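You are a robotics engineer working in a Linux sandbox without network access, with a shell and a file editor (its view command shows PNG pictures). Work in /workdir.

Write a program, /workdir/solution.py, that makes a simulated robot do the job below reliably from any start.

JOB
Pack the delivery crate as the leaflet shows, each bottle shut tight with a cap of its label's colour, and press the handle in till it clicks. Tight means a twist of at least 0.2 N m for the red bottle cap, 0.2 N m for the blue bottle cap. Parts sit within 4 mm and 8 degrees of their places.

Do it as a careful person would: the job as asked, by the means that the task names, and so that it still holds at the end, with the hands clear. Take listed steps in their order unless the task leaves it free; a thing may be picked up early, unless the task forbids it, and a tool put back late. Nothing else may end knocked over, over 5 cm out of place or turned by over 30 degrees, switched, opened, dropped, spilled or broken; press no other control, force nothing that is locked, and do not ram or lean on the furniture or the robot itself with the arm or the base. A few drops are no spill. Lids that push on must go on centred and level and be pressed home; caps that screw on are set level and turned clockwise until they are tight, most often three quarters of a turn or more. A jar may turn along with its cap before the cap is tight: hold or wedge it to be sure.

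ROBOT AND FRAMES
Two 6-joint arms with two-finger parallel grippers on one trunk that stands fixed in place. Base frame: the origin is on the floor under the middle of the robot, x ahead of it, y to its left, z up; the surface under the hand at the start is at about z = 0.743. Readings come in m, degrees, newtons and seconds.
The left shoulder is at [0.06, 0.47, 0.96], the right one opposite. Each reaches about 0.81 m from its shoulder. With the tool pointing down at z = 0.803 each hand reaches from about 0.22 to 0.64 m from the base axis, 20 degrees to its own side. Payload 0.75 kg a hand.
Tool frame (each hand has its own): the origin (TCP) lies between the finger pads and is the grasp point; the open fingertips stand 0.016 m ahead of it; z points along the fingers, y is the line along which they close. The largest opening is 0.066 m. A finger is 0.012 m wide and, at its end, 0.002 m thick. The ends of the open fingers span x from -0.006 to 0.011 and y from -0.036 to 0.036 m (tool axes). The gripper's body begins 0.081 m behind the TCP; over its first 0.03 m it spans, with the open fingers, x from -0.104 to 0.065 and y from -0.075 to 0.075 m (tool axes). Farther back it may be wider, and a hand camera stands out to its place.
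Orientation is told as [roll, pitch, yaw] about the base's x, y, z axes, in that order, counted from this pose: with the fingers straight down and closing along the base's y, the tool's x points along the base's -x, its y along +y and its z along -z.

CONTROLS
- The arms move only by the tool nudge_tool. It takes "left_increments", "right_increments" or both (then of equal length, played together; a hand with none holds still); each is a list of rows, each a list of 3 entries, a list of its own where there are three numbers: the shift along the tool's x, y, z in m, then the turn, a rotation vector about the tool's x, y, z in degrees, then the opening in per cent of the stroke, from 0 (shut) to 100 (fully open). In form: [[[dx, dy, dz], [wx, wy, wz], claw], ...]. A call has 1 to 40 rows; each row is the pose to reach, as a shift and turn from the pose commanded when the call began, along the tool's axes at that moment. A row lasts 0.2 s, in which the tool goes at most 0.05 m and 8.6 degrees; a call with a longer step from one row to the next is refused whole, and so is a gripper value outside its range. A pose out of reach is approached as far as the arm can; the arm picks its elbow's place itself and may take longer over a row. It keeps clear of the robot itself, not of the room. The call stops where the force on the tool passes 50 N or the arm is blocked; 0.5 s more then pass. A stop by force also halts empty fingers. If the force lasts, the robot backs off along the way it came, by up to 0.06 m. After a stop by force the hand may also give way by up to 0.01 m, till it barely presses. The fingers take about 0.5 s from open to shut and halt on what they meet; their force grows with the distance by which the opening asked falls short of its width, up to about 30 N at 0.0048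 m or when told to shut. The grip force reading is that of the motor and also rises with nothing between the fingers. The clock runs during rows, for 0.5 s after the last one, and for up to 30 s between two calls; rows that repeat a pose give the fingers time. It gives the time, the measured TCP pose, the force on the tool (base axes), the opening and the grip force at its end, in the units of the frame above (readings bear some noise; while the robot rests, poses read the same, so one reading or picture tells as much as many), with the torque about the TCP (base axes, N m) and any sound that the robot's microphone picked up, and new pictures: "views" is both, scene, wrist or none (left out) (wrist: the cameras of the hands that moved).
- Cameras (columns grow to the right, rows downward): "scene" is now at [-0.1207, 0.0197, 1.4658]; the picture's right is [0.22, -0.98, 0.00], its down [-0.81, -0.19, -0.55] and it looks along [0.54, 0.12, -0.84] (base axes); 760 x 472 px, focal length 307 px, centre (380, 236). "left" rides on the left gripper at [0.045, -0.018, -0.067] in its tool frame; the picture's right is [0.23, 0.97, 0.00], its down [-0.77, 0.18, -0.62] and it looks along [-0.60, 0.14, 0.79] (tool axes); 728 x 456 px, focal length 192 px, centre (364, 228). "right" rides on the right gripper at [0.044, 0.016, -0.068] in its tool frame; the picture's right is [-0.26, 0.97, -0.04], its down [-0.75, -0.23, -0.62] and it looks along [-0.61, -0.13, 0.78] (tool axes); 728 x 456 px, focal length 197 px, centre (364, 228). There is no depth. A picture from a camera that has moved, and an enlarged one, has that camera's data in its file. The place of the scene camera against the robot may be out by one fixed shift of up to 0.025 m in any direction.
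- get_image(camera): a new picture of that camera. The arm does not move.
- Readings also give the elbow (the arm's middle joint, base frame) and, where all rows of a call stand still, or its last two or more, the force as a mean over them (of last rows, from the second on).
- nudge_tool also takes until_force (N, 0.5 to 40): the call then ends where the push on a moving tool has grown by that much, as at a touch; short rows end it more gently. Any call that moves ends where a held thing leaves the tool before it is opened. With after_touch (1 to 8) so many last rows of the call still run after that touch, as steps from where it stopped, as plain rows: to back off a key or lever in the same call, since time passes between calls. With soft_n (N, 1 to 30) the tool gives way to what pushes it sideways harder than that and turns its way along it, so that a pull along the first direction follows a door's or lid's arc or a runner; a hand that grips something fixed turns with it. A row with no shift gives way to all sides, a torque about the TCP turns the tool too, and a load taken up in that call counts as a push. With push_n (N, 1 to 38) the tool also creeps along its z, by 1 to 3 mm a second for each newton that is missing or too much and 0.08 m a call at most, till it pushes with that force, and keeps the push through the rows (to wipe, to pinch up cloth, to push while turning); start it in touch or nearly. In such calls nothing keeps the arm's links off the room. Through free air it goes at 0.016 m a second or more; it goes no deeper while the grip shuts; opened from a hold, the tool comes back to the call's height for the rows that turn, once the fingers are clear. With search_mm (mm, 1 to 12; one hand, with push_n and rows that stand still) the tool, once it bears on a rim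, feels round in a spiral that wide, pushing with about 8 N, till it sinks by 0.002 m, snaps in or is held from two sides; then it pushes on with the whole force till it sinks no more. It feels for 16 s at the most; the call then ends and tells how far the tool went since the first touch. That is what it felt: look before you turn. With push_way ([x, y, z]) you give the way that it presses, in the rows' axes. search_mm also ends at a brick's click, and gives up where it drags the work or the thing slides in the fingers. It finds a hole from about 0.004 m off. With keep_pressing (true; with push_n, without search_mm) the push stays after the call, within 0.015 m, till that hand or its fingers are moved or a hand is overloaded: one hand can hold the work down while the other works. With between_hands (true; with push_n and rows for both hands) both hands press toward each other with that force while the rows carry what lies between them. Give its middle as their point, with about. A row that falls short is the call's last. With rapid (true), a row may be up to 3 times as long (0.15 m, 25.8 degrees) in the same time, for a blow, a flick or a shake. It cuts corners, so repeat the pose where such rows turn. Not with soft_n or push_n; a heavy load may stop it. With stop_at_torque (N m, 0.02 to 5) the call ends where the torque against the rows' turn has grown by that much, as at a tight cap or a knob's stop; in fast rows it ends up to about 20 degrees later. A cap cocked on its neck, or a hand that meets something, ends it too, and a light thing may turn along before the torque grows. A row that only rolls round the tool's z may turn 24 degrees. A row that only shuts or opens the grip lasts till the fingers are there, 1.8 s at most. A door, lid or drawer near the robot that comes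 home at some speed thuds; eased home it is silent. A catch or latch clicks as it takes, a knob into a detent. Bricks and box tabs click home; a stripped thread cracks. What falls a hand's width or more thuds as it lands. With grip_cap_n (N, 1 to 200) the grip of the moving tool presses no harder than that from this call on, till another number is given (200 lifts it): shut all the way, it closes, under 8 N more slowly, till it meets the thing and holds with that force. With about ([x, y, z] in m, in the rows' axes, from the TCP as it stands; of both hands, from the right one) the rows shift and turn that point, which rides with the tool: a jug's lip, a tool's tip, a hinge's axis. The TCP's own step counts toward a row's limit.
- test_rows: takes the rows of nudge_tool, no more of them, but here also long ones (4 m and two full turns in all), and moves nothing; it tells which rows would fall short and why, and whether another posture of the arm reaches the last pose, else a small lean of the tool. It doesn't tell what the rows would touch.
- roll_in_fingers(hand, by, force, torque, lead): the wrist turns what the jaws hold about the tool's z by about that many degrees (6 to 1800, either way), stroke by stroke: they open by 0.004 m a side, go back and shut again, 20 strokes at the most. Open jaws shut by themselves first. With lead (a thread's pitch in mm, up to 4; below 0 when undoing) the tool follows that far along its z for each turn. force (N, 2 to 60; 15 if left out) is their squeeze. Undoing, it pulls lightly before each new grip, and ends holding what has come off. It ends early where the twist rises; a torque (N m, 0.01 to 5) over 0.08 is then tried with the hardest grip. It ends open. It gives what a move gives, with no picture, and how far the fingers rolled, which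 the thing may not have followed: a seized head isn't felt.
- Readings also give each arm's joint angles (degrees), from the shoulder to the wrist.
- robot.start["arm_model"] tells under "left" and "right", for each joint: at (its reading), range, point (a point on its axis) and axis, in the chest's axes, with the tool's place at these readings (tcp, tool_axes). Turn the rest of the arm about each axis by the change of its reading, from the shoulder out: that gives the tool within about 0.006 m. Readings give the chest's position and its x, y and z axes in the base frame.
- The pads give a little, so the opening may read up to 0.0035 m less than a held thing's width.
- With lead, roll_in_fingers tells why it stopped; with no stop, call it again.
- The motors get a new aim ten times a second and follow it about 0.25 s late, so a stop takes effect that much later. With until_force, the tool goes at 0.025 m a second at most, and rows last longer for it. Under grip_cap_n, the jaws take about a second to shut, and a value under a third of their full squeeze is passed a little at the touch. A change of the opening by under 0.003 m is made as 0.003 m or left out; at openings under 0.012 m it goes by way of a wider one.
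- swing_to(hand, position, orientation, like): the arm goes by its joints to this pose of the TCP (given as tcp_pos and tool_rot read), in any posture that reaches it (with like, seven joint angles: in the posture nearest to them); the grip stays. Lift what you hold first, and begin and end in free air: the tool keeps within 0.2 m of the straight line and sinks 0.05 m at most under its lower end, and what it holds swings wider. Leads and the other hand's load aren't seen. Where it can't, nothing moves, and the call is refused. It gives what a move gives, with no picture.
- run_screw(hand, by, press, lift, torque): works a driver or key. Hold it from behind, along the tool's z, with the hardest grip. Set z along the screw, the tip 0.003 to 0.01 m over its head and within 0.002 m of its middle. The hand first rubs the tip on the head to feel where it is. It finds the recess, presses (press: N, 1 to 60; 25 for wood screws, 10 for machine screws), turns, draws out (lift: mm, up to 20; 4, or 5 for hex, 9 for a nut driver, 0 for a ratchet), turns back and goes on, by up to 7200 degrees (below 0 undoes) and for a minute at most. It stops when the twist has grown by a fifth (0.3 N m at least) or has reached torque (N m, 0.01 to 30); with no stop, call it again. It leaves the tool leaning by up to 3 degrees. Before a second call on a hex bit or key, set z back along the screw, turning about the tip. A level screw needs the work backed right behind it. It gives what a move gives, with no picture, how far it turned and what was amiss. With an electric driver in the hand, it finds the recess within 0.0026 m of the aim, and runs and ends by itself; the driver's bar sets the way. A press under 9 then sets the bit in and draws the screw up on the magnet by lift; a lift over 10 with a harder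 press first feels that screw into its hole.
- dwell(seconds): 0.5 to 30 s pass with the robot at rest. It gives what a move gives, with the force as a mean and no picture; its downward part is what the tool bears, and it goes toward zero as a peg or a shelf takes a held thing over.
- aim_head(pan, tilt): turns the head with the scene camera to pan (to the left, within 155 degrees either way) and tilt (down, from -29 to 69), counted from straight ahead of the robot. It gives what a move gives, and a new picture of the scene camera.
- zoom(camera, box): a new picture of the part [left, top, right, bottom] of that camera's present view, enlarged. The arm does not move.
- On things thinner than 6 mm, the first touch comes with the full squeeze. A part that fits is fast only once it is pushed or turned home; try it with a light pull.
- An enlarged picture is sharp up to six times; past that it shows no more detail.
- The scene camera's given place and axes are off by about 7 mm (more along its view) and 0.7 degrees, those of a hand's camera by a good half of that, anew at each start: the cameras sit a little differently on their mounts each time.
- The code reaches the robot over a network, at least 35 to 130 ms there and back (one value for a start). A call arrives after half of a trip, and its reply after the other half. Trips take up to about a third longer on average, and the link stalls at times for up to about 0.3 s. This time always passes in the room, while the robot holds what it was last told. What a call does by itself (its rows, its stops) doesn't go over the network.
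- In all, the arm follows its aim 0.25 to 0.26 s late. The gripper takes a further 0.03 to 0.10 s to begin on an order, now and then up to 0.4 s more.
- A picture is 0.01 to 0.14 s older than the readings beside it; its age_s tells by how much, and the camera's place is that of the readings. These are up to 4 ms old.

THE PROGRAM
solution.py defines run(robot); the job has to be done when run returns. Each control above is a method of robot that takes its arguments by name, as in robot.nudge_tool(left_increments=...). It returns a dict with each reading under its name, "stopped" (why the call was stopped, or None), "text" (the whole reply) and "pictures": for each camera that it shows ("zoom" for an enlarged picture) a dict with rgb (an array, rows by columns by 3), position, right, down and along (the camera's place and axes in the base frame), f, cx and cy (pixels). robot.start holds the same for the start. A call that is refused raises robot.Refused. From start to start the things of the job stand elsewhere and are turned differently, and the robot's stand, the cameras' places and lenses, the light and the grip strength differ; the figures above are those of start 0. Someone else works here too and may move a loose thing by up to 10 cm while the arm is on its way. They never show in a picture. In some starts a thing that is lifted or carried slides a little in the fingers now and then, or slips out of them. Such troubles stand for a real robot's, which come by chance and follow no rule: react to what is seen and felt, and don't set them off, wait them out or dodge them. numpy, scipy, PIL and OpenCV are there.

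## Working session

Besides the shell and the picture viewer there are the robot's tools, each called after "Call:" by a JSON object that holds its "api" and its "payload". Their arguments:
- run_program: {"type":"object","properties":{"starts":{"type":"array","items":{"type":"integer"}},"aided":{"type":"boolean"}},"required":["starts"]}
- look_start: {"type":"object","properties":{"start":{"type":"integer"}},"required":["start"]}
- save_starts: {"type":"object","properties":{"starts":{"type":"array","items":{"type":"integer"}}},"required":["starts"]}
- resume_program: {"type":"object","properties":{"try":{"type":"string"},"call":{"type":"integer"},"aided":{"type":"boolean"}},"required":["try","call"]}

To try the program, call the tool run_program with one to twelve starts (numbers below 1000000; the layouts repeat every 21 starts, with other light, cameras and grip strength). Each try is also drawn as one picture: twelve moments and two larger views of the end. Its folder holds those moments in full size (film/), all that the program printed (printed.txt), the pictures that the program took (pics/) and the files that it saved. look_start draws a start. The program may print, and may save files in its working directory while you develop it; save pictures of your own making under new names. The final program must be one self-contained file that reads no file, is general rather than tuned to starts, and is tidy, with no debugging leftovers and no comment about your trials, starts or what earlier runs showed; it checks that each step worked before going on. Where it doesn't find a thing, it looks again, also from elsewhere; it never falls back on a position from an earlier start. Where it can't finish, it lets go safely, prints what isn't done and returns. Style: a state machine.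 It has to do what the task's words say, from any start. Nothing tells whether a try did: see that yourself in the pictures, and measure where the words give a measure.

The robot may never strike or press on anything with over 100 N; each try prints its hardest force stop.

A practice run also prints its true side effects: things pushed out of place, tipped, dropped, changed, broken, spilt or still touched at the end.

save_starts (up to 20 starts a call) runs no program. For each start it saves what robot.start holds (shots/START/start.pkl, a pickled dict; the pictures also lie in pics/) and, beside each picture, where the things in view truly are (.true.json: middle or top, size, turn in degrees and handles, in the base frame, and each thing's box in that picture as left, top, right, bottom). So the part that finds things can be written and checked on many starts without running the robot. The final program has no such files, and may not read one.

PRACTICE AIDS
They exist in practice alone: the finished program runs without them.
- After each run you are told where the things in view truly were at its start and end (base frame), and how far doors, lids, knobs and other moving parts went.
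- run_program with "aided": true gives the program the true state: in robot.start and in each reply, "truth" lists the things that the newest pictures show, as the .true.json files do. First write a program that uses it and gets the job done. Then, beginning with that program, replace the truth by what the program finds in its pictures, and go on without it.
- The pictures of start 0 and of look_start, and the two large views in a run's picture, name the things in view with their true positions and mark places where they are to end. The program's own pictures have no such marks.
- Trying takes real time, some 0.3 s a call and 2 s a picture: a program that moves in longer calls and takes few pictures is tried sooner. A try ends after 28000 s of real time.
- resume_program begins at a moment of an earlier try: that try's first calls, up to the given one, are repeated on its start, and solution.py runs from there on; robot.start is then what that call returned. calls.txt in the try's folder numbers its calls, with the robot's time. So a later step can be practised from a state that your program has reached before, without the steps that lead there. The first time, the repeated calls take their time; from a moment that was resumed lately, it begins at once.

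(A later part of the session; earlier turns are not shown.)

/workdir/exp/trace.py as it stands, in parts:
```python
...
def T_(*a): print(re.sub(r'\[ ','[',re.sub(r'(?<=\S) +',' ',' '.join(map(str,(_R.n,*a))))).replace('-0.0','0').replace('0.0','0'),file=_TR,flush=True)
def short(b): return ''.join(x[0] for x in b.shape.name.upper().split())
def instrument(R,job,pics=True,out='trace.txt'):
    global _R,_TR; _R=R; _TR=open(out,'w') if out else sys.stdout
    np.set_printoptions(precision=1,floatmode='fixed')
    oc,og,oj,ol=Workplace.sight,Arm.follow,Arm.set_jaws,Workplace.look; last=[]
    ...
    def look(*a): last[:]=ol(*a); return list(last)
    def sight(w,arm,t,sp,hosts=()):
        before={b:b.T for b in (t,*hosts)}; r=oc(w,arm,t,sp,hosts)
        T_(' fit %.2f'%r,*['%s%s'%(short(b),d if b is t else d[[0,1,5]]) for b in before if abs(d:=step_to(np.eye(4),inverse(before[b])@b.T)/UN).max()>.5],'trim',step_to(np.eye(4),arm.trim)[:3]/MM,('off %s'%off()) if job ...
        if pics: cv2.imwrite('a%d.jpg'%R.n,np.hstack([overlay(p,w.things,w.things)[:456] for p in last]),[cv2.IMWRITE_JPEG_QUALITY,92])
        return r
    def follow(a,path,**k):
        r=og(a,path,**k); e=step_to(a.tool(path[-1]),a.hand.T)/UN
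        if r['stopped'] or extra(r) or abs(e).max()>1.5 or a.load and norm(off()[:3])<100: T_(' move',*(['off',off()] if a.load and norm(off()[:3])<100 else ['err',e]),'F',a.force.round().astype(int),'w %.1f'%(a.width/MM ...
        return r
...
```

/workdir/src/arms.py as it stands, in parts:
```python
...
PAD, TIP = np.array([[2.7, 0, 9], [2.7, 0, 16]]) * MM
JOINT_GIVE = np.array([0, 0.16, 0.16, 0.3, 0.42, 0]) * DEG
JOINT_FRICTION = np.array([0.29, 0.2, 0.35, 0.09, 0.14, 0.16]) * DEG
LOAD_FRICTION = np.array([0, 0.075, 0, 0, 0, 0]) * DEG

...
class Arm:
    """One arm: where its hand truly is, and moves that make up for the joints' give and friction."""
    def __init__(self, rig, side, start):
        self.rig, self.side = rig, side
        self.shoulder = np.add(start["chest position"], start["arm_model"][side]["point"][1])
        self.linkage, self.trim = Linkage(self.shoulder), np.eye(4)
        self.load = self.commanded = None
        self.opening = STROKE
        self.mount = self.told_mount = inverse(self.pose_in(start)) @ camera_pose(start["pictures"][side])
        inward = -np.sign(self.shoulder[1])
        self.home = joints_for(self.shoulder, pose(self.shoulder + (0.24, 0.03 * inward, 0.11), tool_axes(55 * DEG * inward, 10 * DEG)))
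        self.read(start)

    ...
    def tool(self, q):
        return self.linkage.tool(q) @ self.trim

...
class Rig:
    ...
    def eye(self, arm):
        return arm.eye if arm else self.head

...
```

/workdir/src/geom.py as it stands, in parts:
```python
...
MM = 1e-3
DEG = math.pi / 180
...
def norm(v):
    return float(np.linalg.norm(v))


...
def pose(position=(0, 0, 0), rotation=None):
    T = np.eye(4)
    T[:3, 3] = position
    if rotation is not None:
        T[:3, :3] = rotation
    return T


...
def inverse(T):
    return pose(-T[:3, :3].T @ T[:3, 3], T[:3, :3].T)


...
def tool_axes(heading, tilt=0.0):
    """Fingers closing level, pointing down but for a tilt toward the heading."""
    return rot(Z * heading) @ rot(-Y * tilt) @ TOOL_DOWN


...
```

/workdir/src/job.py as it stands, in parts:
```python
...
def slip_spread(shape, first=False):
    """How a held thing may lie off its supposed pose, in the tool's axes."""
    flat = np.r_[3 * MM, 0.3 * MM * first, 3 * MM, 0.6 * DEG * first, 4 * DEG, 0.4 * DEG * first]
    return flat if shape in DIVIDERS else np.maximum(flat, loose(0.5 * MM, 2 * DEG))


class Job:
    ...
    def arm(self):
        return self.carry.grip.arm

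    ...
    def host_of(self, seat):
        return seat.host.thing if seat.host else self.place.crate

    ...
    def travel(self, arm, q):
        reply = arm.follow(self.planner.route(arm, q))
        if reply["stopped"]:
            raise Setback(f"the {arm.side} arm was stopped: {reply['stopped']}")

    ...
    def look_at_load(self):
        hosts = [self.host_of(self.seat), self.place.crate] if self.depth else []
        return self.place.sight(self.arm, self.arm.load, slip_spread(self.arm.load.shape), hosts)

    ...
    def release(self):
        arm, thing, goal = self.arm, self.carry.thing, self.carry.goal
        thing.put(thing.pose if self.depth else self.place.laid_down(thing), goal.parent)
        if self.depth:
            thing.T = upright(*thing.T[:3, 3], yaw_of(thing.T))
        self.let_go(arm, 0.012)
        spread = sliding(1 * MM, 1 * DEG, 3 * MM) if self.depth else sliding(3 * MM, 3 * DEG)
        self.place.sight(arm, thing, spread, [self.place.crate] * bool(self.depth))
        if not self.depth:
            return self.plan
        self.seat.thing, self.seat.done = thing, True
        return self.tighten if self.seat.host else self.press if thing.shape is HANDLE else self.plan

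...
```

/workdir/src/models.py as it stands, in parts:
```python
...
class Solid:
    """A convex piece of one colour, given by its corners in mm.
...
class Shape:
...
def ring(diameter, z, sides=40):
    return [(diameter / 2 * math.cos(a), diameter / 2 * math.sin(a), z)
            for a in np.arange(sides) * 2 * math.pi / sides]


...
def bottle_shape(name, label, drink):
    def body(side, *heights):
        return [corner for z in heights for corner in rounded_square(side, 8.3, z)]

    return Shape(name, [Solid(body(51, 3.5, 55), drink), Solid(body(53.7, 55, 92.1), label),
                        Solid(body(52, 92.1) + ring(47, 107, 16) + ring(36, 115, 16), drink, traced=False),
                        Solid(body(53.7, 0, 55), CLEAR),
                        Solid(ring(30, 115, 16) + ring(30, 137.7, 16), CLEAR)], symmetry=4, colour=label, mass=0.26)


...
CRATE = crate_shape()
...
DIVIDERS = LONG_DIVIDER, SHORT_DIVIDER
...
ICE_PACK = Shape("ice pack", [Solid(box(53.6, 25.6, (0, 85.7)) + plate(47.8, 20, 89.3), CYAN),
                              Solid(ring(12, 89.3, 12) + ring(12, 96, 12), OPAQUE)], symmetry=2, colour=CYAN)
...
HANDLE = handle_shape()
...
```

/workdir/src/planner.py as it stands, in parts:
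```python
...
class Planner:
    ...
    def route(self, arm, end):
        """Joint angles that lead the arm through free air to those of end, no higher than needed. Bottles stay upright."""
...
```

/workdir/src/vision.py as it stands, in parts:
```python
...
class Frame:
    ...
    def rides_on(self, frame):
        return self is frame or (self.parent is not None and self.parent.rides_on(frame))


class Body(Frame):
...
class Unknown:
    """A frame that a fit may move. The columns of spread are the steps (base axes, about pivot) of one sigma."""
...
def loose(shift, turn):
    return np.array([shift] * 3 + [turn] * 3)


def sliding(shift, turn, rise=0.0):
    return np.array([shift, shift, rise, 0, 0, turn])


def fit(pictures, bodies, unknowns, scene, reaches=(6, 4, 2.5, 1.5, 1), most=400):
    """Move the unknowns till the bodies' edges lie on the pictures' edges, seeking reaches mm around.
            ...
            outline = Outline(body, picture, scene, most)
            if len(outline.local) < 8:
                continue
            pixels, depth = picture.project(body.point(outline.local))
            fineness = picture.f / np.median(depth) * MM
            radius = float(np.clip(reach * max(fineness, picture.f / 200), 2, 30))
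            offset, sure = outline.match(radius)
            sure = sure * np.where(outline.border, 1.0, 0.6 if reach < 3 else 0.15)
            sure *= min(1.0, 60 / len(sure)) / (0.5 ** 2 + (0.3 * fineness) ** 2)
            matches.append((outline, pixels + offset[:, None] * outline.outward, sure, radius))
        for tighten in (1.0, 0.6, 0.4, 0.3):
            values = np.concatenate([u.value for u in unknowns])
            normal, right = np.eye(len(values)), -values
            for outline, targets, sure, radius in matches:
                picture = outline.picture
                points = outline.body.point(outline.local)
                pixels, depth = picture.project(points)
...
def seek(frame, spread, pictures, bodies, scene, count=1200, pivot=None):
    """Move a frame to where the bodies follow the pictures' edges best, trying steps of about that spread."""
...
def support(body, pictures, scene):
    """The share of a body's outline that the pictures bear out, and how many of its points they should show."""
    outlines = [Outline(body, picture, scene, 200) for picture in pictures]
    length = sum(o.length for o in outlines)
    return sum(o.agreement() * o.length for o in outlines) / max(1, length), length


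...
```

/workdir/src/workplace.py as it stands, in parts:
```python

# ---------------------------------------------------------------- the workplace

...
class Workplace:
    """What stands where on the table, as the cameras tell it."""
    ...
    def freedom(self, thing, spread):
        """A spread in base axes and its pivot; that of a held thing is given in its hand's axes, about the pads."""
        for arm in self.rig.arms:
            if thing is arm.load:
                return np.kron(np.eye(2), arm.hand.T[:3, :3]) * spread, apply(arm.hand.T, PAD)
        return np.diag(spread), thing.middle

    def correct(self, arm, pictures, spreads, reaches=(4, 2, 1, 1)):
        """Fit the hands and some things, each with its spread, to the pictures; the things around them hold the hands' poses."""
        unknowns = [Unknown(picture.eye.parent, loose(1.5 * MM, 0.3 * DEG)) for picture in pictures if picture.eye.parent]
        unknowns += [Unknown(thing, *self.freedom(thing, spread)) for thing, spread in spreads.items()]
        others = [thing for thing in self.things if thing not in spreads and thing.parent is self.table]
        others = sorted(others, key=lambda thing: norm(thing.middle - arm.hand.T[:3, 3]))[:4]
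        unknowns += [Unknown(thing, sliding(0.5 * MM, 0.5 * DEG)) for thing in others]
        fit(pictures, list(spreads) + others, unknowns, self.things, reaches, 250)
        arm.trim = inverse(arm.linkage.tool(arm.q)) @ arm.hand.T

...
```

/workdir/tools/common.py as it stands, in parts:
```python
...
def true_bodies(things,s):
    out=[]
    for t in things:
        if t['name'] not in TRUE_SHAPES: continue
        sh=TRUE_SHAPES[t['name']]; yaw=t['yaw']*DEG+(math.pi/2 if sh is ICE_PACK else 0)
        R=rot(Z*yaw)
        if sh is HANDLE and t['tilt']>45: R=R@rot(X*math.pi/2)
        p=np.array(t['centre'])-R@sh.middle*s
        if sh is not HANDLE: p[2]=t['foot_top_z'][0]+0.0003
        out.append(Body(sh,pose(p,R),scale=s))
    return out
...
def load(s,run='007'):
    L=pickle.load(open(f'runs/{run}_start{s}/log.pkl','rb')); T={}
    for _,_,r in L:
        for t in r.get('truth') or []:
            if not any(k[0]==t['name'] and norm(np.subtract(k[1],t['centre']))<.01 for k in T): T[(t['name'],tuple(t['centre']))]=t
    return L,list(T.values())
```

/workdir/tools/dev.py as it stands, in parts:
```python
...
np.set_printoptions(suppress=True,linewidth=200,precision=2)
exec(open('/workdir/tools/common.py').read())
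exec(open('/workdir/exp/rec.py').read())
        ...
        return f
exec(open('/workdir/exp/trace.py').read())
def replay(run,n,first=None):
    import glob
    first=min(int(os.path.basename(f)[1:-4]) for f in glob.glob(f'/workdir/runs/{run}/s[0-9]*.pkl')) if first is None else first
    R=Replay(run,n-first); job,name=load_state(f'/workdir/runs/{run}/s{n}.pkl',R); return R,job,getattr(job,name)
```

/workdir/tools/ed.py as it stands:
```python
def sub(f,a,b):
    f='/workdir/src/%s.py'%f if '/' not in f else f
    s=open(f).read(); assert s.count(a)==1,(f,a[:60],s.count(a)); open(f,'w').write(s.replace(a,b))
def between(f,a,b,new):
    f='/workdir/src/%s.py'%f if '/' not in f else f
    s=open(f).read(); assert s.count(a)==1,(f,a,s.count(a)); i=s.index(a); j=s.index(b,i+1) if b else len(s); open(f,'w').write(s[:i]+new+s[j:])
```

```bash
cd /workdir && export OMP_NUM_THREADS=1 OPENBLAS_NUM_THREADS=1 && PYTHONPATH=tools python3 - <<'E'
from ed import *
sub('models','Solid(body(52, 92.1) + ring(47','Solid(body(53.8, 92.1) + ring(47')
sub('models','mass=0.26','mass=0.42')
sub('arms','JOINT_GIVE = np.array([0, 0.16, 0.16, 0.3, 0.42, 0])','JOINT_GIVE = np.array([0, 0.15, 0.17, 0.45, 0.45, 0])')
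sub('arms','np.array([0.29, 0.2, 0.35, 0.09, 0.14, 0.16])','np.array([0.23, 0.19, 0.27, 0.09, 0.14, 0.2])')
sub('arms','np.array([0, 0.075, 0, 0, 0, 0])','np.array([0, 0.073, 0.07, 0, 0, 0])')
sub('arms','pose(self.shoulder + (0.24, 0.03 * inward, 0.11), tool_axes(55 * DEG * inward, 10 * DEG))','pose(self.shoulder + (0.28, 0.08 * inward, 0.13), tool_axes(60 * DEG * inward, 42 * DEG))')
sub('vision','min(1.0, 60 / len(sure))','min(1.0, 20 / len(sure))')
between('workplace','    def correct(self',None,'''    def refit(self, thing, spread, pictures):
        """Fit a thing to the pictures, seeking it farther around if need be. Gives how well they bear it out."""
        def rated(handicap):
            share, length = support(thing, pictures, self.things)
            return share - handicap * (1 + 60 / (length + 1)), share, thing.T

        trials = [rated(0.01)]
        fit(pictures, [thing], [Unknown(thing, *self.freedom(thing, spread))], self.things, (4, 2, 1, 1), 250)
        trials.append(rated(0))
        if trials[-1][1] < 0.7:
            thing.T = trials[0][2]
            wide, pivot = self.freedom(thing, 2.5 * spread)
            seek(thing, wide, pictures, [thing], self.things, 800, pivot)
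            fit(pictures, [thing], [Unknown(thing, *self.freedom(thing, spread))], self.things, (3, 2, 1), 250)
            trials.append(rated(0.08))
        _, share, thing.T = max(trials, key=lambda trial: trial[0])
        return share

    def sight(self, arm, thing, spread, *beside):
        """Look at a thing: fit the hands to the things around it, then the thing itself. Gives how well it shows."""
        pictures = self.look(arm, thing, *beside)
        around = [other for other in self.things if other is not thing and other.rides_on(self.table) and other.shape not in DIVIDERS]
        around = sorted(around, key=lambda other: norm(other.middle - thing.middle) - 2 * other.radius)[:6]
        unknowns = [Unknown(picture.eye.parent, loose(1.2 * MM, 0.25 * DEG)) for picture in pictures if picture.eye.parent]
        unknowns += [Unknown(other, sliding(2 * MM, 1 * DEG) if other in beside else sliding(0.4 * MM, 0.4 * DEG))
                     for other in around if other.parent is self.table]
        fit(pictures, around, unknowns, self.things, (4, 2, 1, 1), 200)
        arm.trim = inverse(arm.linkage.tool(arm.q)) @ arm.hand.T
        return self.refit(thing, spread, pictures)
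''')
sub('job','''        hosts = [self.host_of(self.seat), self.place.crate] if self.depth else []
        return self.place.sight(self.arm, self.arm.load, slip_spread(self.arm.load.shape), hosts)''','''        return self.place.sight(self.arm, self.arm.load, slip_spread(self.arm.load.shape), *[self.place.crate] * bool(self.depth))''')
sub('job','spread, [self.place.crate] * bool','spread, *[self.place.crate] * bool')
sub('job','''        reply = arm.follow(self.planner.route(arm, q))
''','''        arm.trim = np.eye(4)
        reply = arm.follow(self.planner.route(arm, q))
''')
sub('/workdir/exp/trace.py','def sight(w,arm,t,sp,hosts=()):','''def err(w,t):
        B=true_bodies(R.last.get('truth') or [],w.crate.scale); c=[b for b in B if b.shape is CRATE]; m=[b for b in B if b.shape is t.shape and norm(b.middle-t.middle)<.03]
        if not(c and m): return ''
        b=min(m,key=lambda b:norm(b.middle-t.middle)); d=((t.middle-w.crate.middle)-(np.array(b.centre)-c[0].middle))/MM
        return 'ERR %s'%d.round().astype(int) if abs(d).max()>1.5+2*(t.shape in (HANDLE,ICE_PACK)) else 'ok'
    def sight(w,arm,t,sp,*hosts):''')
sub('/workdir/exp/trace.py','oc(w,arm,t,sp,hosts)','oc(w,arm,t,sp,*hosts)')
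sub('/workdir/exp/trace.py',"T_(' fit %.2f'%r,","T_(' fit %.2f'%r,err(w,t),")
sub('/workdir/tools/common.py',"out.append(Body(sh,pose(p,R),scale=s))","out.append(Body(sh,pose(p,R),scale=s)); out[-1].centre=t['centre']")
E
cat > tools/rp.py <<'E'
# replay states of a run offline: rp.py run n1 n2 ...   (prints the trace of that one state each)
from dev import *
os.chdir('/workdir/tmp'); keep=Workplace.sight,Arm.follow,Arm.set_jaws,Workplace.look
for n in map(int,sys.argv[2:]):
    Workplace.sight,Arm.follow,Arm.set_jaws,Workplace.look=keep
    R,job,state=replay(sys.argv[1],n); instrument(R,job,out=None)
    try: state()
    except (Setback,Diverged) as e: print('stop',e)
E
python3 tools/rp.py 016_start15 82 119 | grep fit; python3 tools/rp.py 016_start3 234 247 283 320 357 373 396 | grep fit
```

```text
86 fit 0.86 ok LD[1.3 0 -1.8 0 -2.4 0] trim [0.4 0 -0.7] off [0.6 4.0 61.7 0 -2.5 -0.4]
92 fit 0.86 ERR [0 0 -2] trim [0.3 0 -0.7] off [0.1 -0.1 43.6 0 -0.4 -0.1]
98 fit 0.96 ok trim [0.3 -0.5 -0.8] off [-0.4 0.4 -0.3 0.2 0 0]
123 fit 0.64 SD[0.3 0 -0.6 0 0.8 0] trim [0.5 -1.2 -0.9] off [1.4 -0.1 65.7 -0.2 0.1 0.4]
129 fit 0.63 C[-0.3 1.5 -0.1] trim [1.0 -2.0 -1.1] off [-1.3 -3.6 56.5 1.1 1.7 0.3]
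239 fit 0.71 BB[-0.9 -0.7 0 0 0 0] trim [-0.1 0.1 -1.3] 
251 fit 0.75 BB[0.7 0.2 -0.5 0 -0.6 0.5] trim [0.6 0.2 0.4] off [3.2 -5.3 66.3 0.1 -0.8 0.5]
257 fit 0.75 ok trim [0.6 0 0.4] off [0.2 2.0 44.2 0.5 0 -0.1]
263 fit 0.82 ok BB[0.7 -0.2 -0.2 -0.1 -0.2 0.2] trim [0.5 -0.1 -0.1] off [-0.7 -0.2 -0.1 -0.1 0.2 0.2]
287 fit 0.76 ok BB[-1.1 0.9 -0.9 0.8 1.0 1.7] trim [0.4 -0.6 -0.6] off [-3.0 5.3 62.9 1.1 1.4 1.6]
293 fit 0.79 ok trim [0.3 -0.2 -0.8] off [-0.9 2.1 43.7 0.3 -0.1 -0.1]
299 fit 0.85 ok trim [0.4 -0.5 -0.9] off [-1.0 -0.9 -0.3 0 0.9 -0.5]
324 fit 0.79 ok RB[0.1 -0.3 0.5 -0.3 -0.1 0.1] trim [0.4 -0.1 -0.2] off [5.7 1.3 64.2 0.3 -0.5 -0.1]
330 fit 0.83 ok RB[0.3 1.0 0 0.6 -0.2 0] trim [0.4 -0.3 -0.3] off [1.0 2.8 43.7 0.9 -0.3 0]
336 fit 0.93 ok RB[0.6 1.6 0.1 0.6 -0.3 0.2] trim [0.8 0 -0.9] off [0.1 1.8 0.4 0.4 0 0]
361 fit 0.88 ERR [1 1 4] RB[-3.3 -5.8 3.8 -4.4 2.2 -0.6] trim [0.7 -0.2 -0.4] off [1.3 -2.6 59.3 -3.6 2.1 0.1]
367 fit 0.97 ERR [2 1 4] trim [0.7 -0.5 -0.3] off [-5.8 -9.5 44.6 -7.9 5.5 0.2]
373 fit 0.98 ERR [2 0 4] RB[-0.6 8.2 0.5 3.9 0.3 -2.1] trim [0.4 -0.7 -0.5] off [-6.5 -9.4 5.2 -6.2 4.7 -2.1]
380 fit 0.97 ERR [-1 0 2] RB[-1.0 -5.4 1.0 0 0 3.1] C[-0.3 -0.7 -0.1] trim [0.3 -1.0 -0.7] off [-0.2 0.1 1.1 0 0 2.8]
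400 fit 0.90 ok BC[0.3 0.2 -0.3 -1.5 0.7 0.3] C[-0.2 0.6 -0.3] trim [-0.8 -0.2 0.7] off [2.5 0.5 20.5 -1.3 0.6 0.8]
406 fit 0.84 ERR [0 -2 -2] BC[0.1 -0.5 -0.6 -0.1 1.4 0] trim [-0.9 0.1 0.7] off [4.9 -0.4 8.5 0.5 3.3 -0.1]
```

```bash
cd /workdir && ls && wc -l src/* exp/*.py && cat build.sh
```

```text
__pycache__
build.sh
exp
pics
runs
shots
solution.py
src
start0
tmp
tools
     1 src/ORDER
   208 src/arms.py
   158 src/geom.py
   213 src/job.py
   146 src/models.py
   284 src/planner.py
   499 src/vision.py
   259 src/workplace.py
    46 exp/base.py
    25 exp/e1.py
     4 exp/e10.py
     2 exp/e11.py
    38 exp/e2.py
    22 exp/e3.py
    24 exp/e4.py
    13 exp/e5.py
    21 exp/e6.py
     9 exp/e7.py
     5 exp/e8.py
    26 exp/e9.py
    43 exp/rec.py
    41 exp/trace.py
  2087 total
#!/bin/bash
# build.sh            -> final solution.py ; build.sh eN -> dev build with exp/rec.py and exp/eN.py
cd /workdir
cat $(for m in $(cat src/ORDER); do echo src/$m.py; done) > solution.py
if [ -n "$1" ]; then cat exp/rec.py tools/common.py >> solution.py; for e in "$@"; do cat exp/$e.py >> solution.py; done; fi
python3 -m py_compile solution.py && wc -l solution.py
```

```bash
cd /workdir && cat src/job.py
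```

```text
# ---------------------------------------------------------------- the job

@dataclass(eq=False)
class Seat:
    """A place that the leaflet shows: in mm on the crate or on another seat's thing, and how deep the part goes in."""
    shape: Shape
    at: tuple
    yaw: float
    depth: float
    drop: float
    host: "Seat" = None
    thing: Body = None
    done: bool = False


def leaflet():
    """The leaflet's steps in their order, each with its seats."""
    bottles = [Seat(BOTTLE[colour], (48 * end, 30.8 * s, FLOOR), 0, 56, 105) for colour, end in ((RED, -1), (BLUE, 1)) for s in (-1, 1)]
    return [[Seat(LONG_DIVIDER, (0, 0, FLOOR), 0, 55, 70)],
            [Seat(SHORT_DIVIDER, (17 * s, 0, FLOOR), 90 * DEG, 55, 70) for s in (-1, 1)],
            [Seat(ICE_PACK, (0, 30.8 * s, FLOOR), 90 * DEG, 56, 70) for s in (-1, 1)],
            bottles,
            [Seat(CAP[bottle.shape.colour], (0, 0, 127), 0, 11, 30, bottle) for bottle in bottles],
            [Seat(HANDLE, (0, 0, 27), 0, 40, 60)]]


def slip_spread(shape, first=False):
    """How a held thing may lie off its supposed pose, in the tool's axes."""
    flat = np.r_[3 * MM, 0.3 * MM * first, 3 * MM, 0.6 * DEG * first, 4 * DEG, 0.4 * DEG * first]
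    return flat if shape in DIVIDERS else np.maximum(flat, loose(0.5 * MM, 2 * DEG))


class Job:
    """The state machine. Each state is a method that gives the next one."""

    def __init__(self, robot):
        self.rig = Rig(robot)
        self.place = Workplace(self.rig)
        self.planner = Planner(self.place)
        self.steps, self.seat, self.carry = leaflet(), None, None

    @property
    def arm(self):
        return self.carry.grip.arm

    @property
    def mm(self):
        return MM * self.place.crate.scale

    def host_of(self, seat):
        return seat.host.thing if seat.host else self.place.crate

    def goals_for(self, seat):
        count = seat.shape.symmetry or 24
        return [Frame(upright(*np.multiply(seat.at, self.mm), seat.yaw + 2 * math.pi * k / count), self.host_of(seat))
                for k in range(count)]

    def loose_things(self, shape):
        seated = [seat.thing for step in self.steps for seat in step]
        return [thing for thing in self.place.all_of(shape) if thing not in seated]

    def travel(self, arm, q):
        arm.trim = np.eye(4)
        reply = arm.follow(self.planner.route(arm, q))
        if reply["stopped"]:
            raise Setback(f"the {arm.side} arm was stopped: {reply['stopped']}")

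    def park(self, arm):
        if np.abs(arm.q - arm.home).max() > 3 * DEG:
            self.travel(arm, arm.home)

    def hand_at(self, height, offset=np.zeros(6)):
        """The hand's pose that holds the load so high over its goal."""
        return nudged(shifted(self.carry.goal.pose, Z * height), offset) @ inverse(self.arm.load.T)

    def load_offset(self):
        return step_to(self.carry.goal.pose, self.carry.thing.pose)

    def survey(self):
        for arm in self.rig.arms:
            arm.follow(arm.sweep(arm.q, arm.home))
        self.place.survey()
        return self.plan

    def unblocking(self, thing):
        """A carry that takes away what keeps the hands from a thing, or None."""
        place = self.place
        movable = [other for other in place.things if other.parent is place.table and other is not thing and other.shape in SMALL_THINGS]
        for other in sorted(movable + [place.crate] * (not self.steps[0][0].thing), key=lambda other: other.gap(thing, 0.2))[:4]:
            if self.planner.can_take(thing, place.obstacles(thing, other)) and (carry := self.planner.set_aside(other, thing)):
                return carry
        return None

    def clearing(self):
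        """A carry that frees a cap which no hand could take once the bottles stand in the crate, or None."""
        place, planner = self.place, self.planner
        bottles = [Body(seat.shape, self.goals_for(seat)[0].T, place.crate, place.crate.scale) for seat in self.steps[3]]
        for cap in self.loose_things(CAP[RED]) + self.loose_things(CAP[BLUE]):
            later = [thing for thing in place.obstacles(cap) if thing.shape not in (ICE_PACK, *DIVIDERS, *BOTTLE.values())]
            if not planner.can_take(cap, later + bottles) and (carry := planner.set_aside(cap, place.crate) or self.unblocking(cap)):
                return carry
        return None

    def filling(self, seat):
        """The best carry that fills a seat or brings a thing nearer to it, or None."""
        planner, things, aim = self.planner, self.loose_things(seat.shape), (self.goals_for(seat), seat.drop * self.mm)
        carries = [planner.carry(thing, *aim) for thing in things]
        if not any(carry and carry.cost < 4 for carry in carries):
            ways = [False] * (seat.shape in SMALL_THINGS) + [True] * (seat.shape in (HANDLE, *DIVIDERS))
            carries += [planner.relay(thing, *aim, in_air) for thing in things for in_air in ways]
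        if not any(carries):
            carries = [self.unblocking(thing) for thing in things]
        return min(filter(None, carries), key=lambda carry: carry.cost, default=None)

    def plan(self):
        seats = next(filter(None, ([seat for seat in step if not seat.done] for step in self.steps)), None)
        if not seats:
            return None
        self.seat = max(seats, key=lambda seat: min(norm(self.goals_for(seat)[0].pose[:3, 3] - arm.shoulder) for arm in self.rig.arms))
        self.carry = not any(seat.thing for seat in self.steps[3]) and self.clearing() or self.filling(self.seat)
        if not self.carry:
            raise Setback(f"no hand can bring the {self.seat.shape.name}")
        return self.approach

    def approach(self):
        arm, thing, grip = self.arm, self.carry.thing, self.carry.grip
        other = self.rig.other(arm)
        if not other.load:
            self.park(other)
        arm.opening = grip.opening
        self.travel(arm, arm.joints(backed_off(thing.pose @ grip.T, STANDOFF)))
        spread = loose(2 * MM, 2 * DEG) if other.load else sliding(3 * MM, 3 * DEG * bool(thing.shape.symmetry), 0.5 * MM)
        if self.place.sight(arm, thing, spread) < 0.35:
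            raise Setback(f"the {thing.shape.name} is not where it was")
        return self.grasp

    def grasp(self):
        arm, thing, grip = self.arm, self.carry.thing, self.carry.grip
        T, giver = thing.pose @ grip.T, self.rig.other(arm)
        arm.glide(backed_off(T, 0.03), T, speed=0.04)
        arm.set_jaws(0)
        if not -4.5 * MM < arm.width - grip.width < 2.5 * MM + 0.012 * (thing.shape is ICE_PACK):
            raise Setback(f"the fingers missed the {thing.shape.name}")
        thing.put(thing.pose, arm.hand)
        thing.T[1, 3] -= apply(thing.T @ grip.T, PAD)[1]
        arm.load = thing
        if giver.load:
            self.let_go(giver, 0.02)
            self.park(giver)
        else:
            arm.glide(shifted(arm.hand.T, 0.025 * Z), speed=0.05)
        self.place.sight(arm, thing, slip_spread(thing.shape, True))
        return self.bring

    def bring(self):
        self.travel(self.arm, self.arm.joints(self.hand_at(0 if self.carry.onward else self.depth + 0.012)))
        if self.carry.onward:
            self.carry = self.carry.onward
            return self.approach
        return self.insert if self.depth else self.set_down

    @property
    def depth(self):
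        return self.seat.depth * self.mm if self.carry.goal.rides_on(self.place.crate) else 0.0

    def look_at_load(self):
        return self.place.sight(self.arm, self.arm.load, slip_spread(self.arm.load.shape), *[self.place.crate] * bool(self.depth))

    def set_down(self):
        self.look_at_load()
        self.arm.glide(self.hand_at(0), speed=0.02)
        self.arm.glide(self.hand_at(-1 * MM), speed=0.002, press=3)
        return self.release

    def insert(self):
        arm, depth = self.arm, self.depth
        self.look_at_load()
        arm.glide(self.hand_at(depth + 4 * MM), speed=0.02)
        arm.glide(self.hand_at(depth - 10 * MM), speed=0.015)
        self.look_at_load()
        if self.load_offset()[2] > depth - 5 * MM:
            raise Setback("blocked")
        arm.glide(self.hand_at(0), speed=0.03)
        arm.glide(self.hand_at(-3 * MM), speed=0.005, press=6)
        self.look_at_load()
        return self.release

    def let_go(self, arm, play):
        arm.load = None
        arm.follow([arm.q])
        arm.set_jaws(arm.width + play)
        arm.glide(backed_off(arm.hand.T, STANDOFF), speed=0.06)

    def release(self):
        arm, thing, goal = self.arm, self.carry.thing, self.carry.goal
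        thing.put(thing.pose if self.depth else self.place.laid_down(thing), goal.parent)
        if self.depth:
            thing.T = upright(*thing.T[:3, 3], yaw_of(thing.T))
        self.let_go(arm, 0.012)
        spread = sliding(1 * MM, 1 * DEG, 3 * MM) if self.depth else sliding(3 * MM, 3 * DEG)
        self.place.sight(arm, thing, spread, *[self.place.crate] * bool(self.depth))
        if not self.depth:
            return self.plan
        self.seat.thing, self.seat.done = thing, True
        return self.tighten if self.seat.host else self.press if thing.shape is HANDLE else self.plan

    def tighten(self):
        return self.plan

    def press(self):
        return self.plan
```

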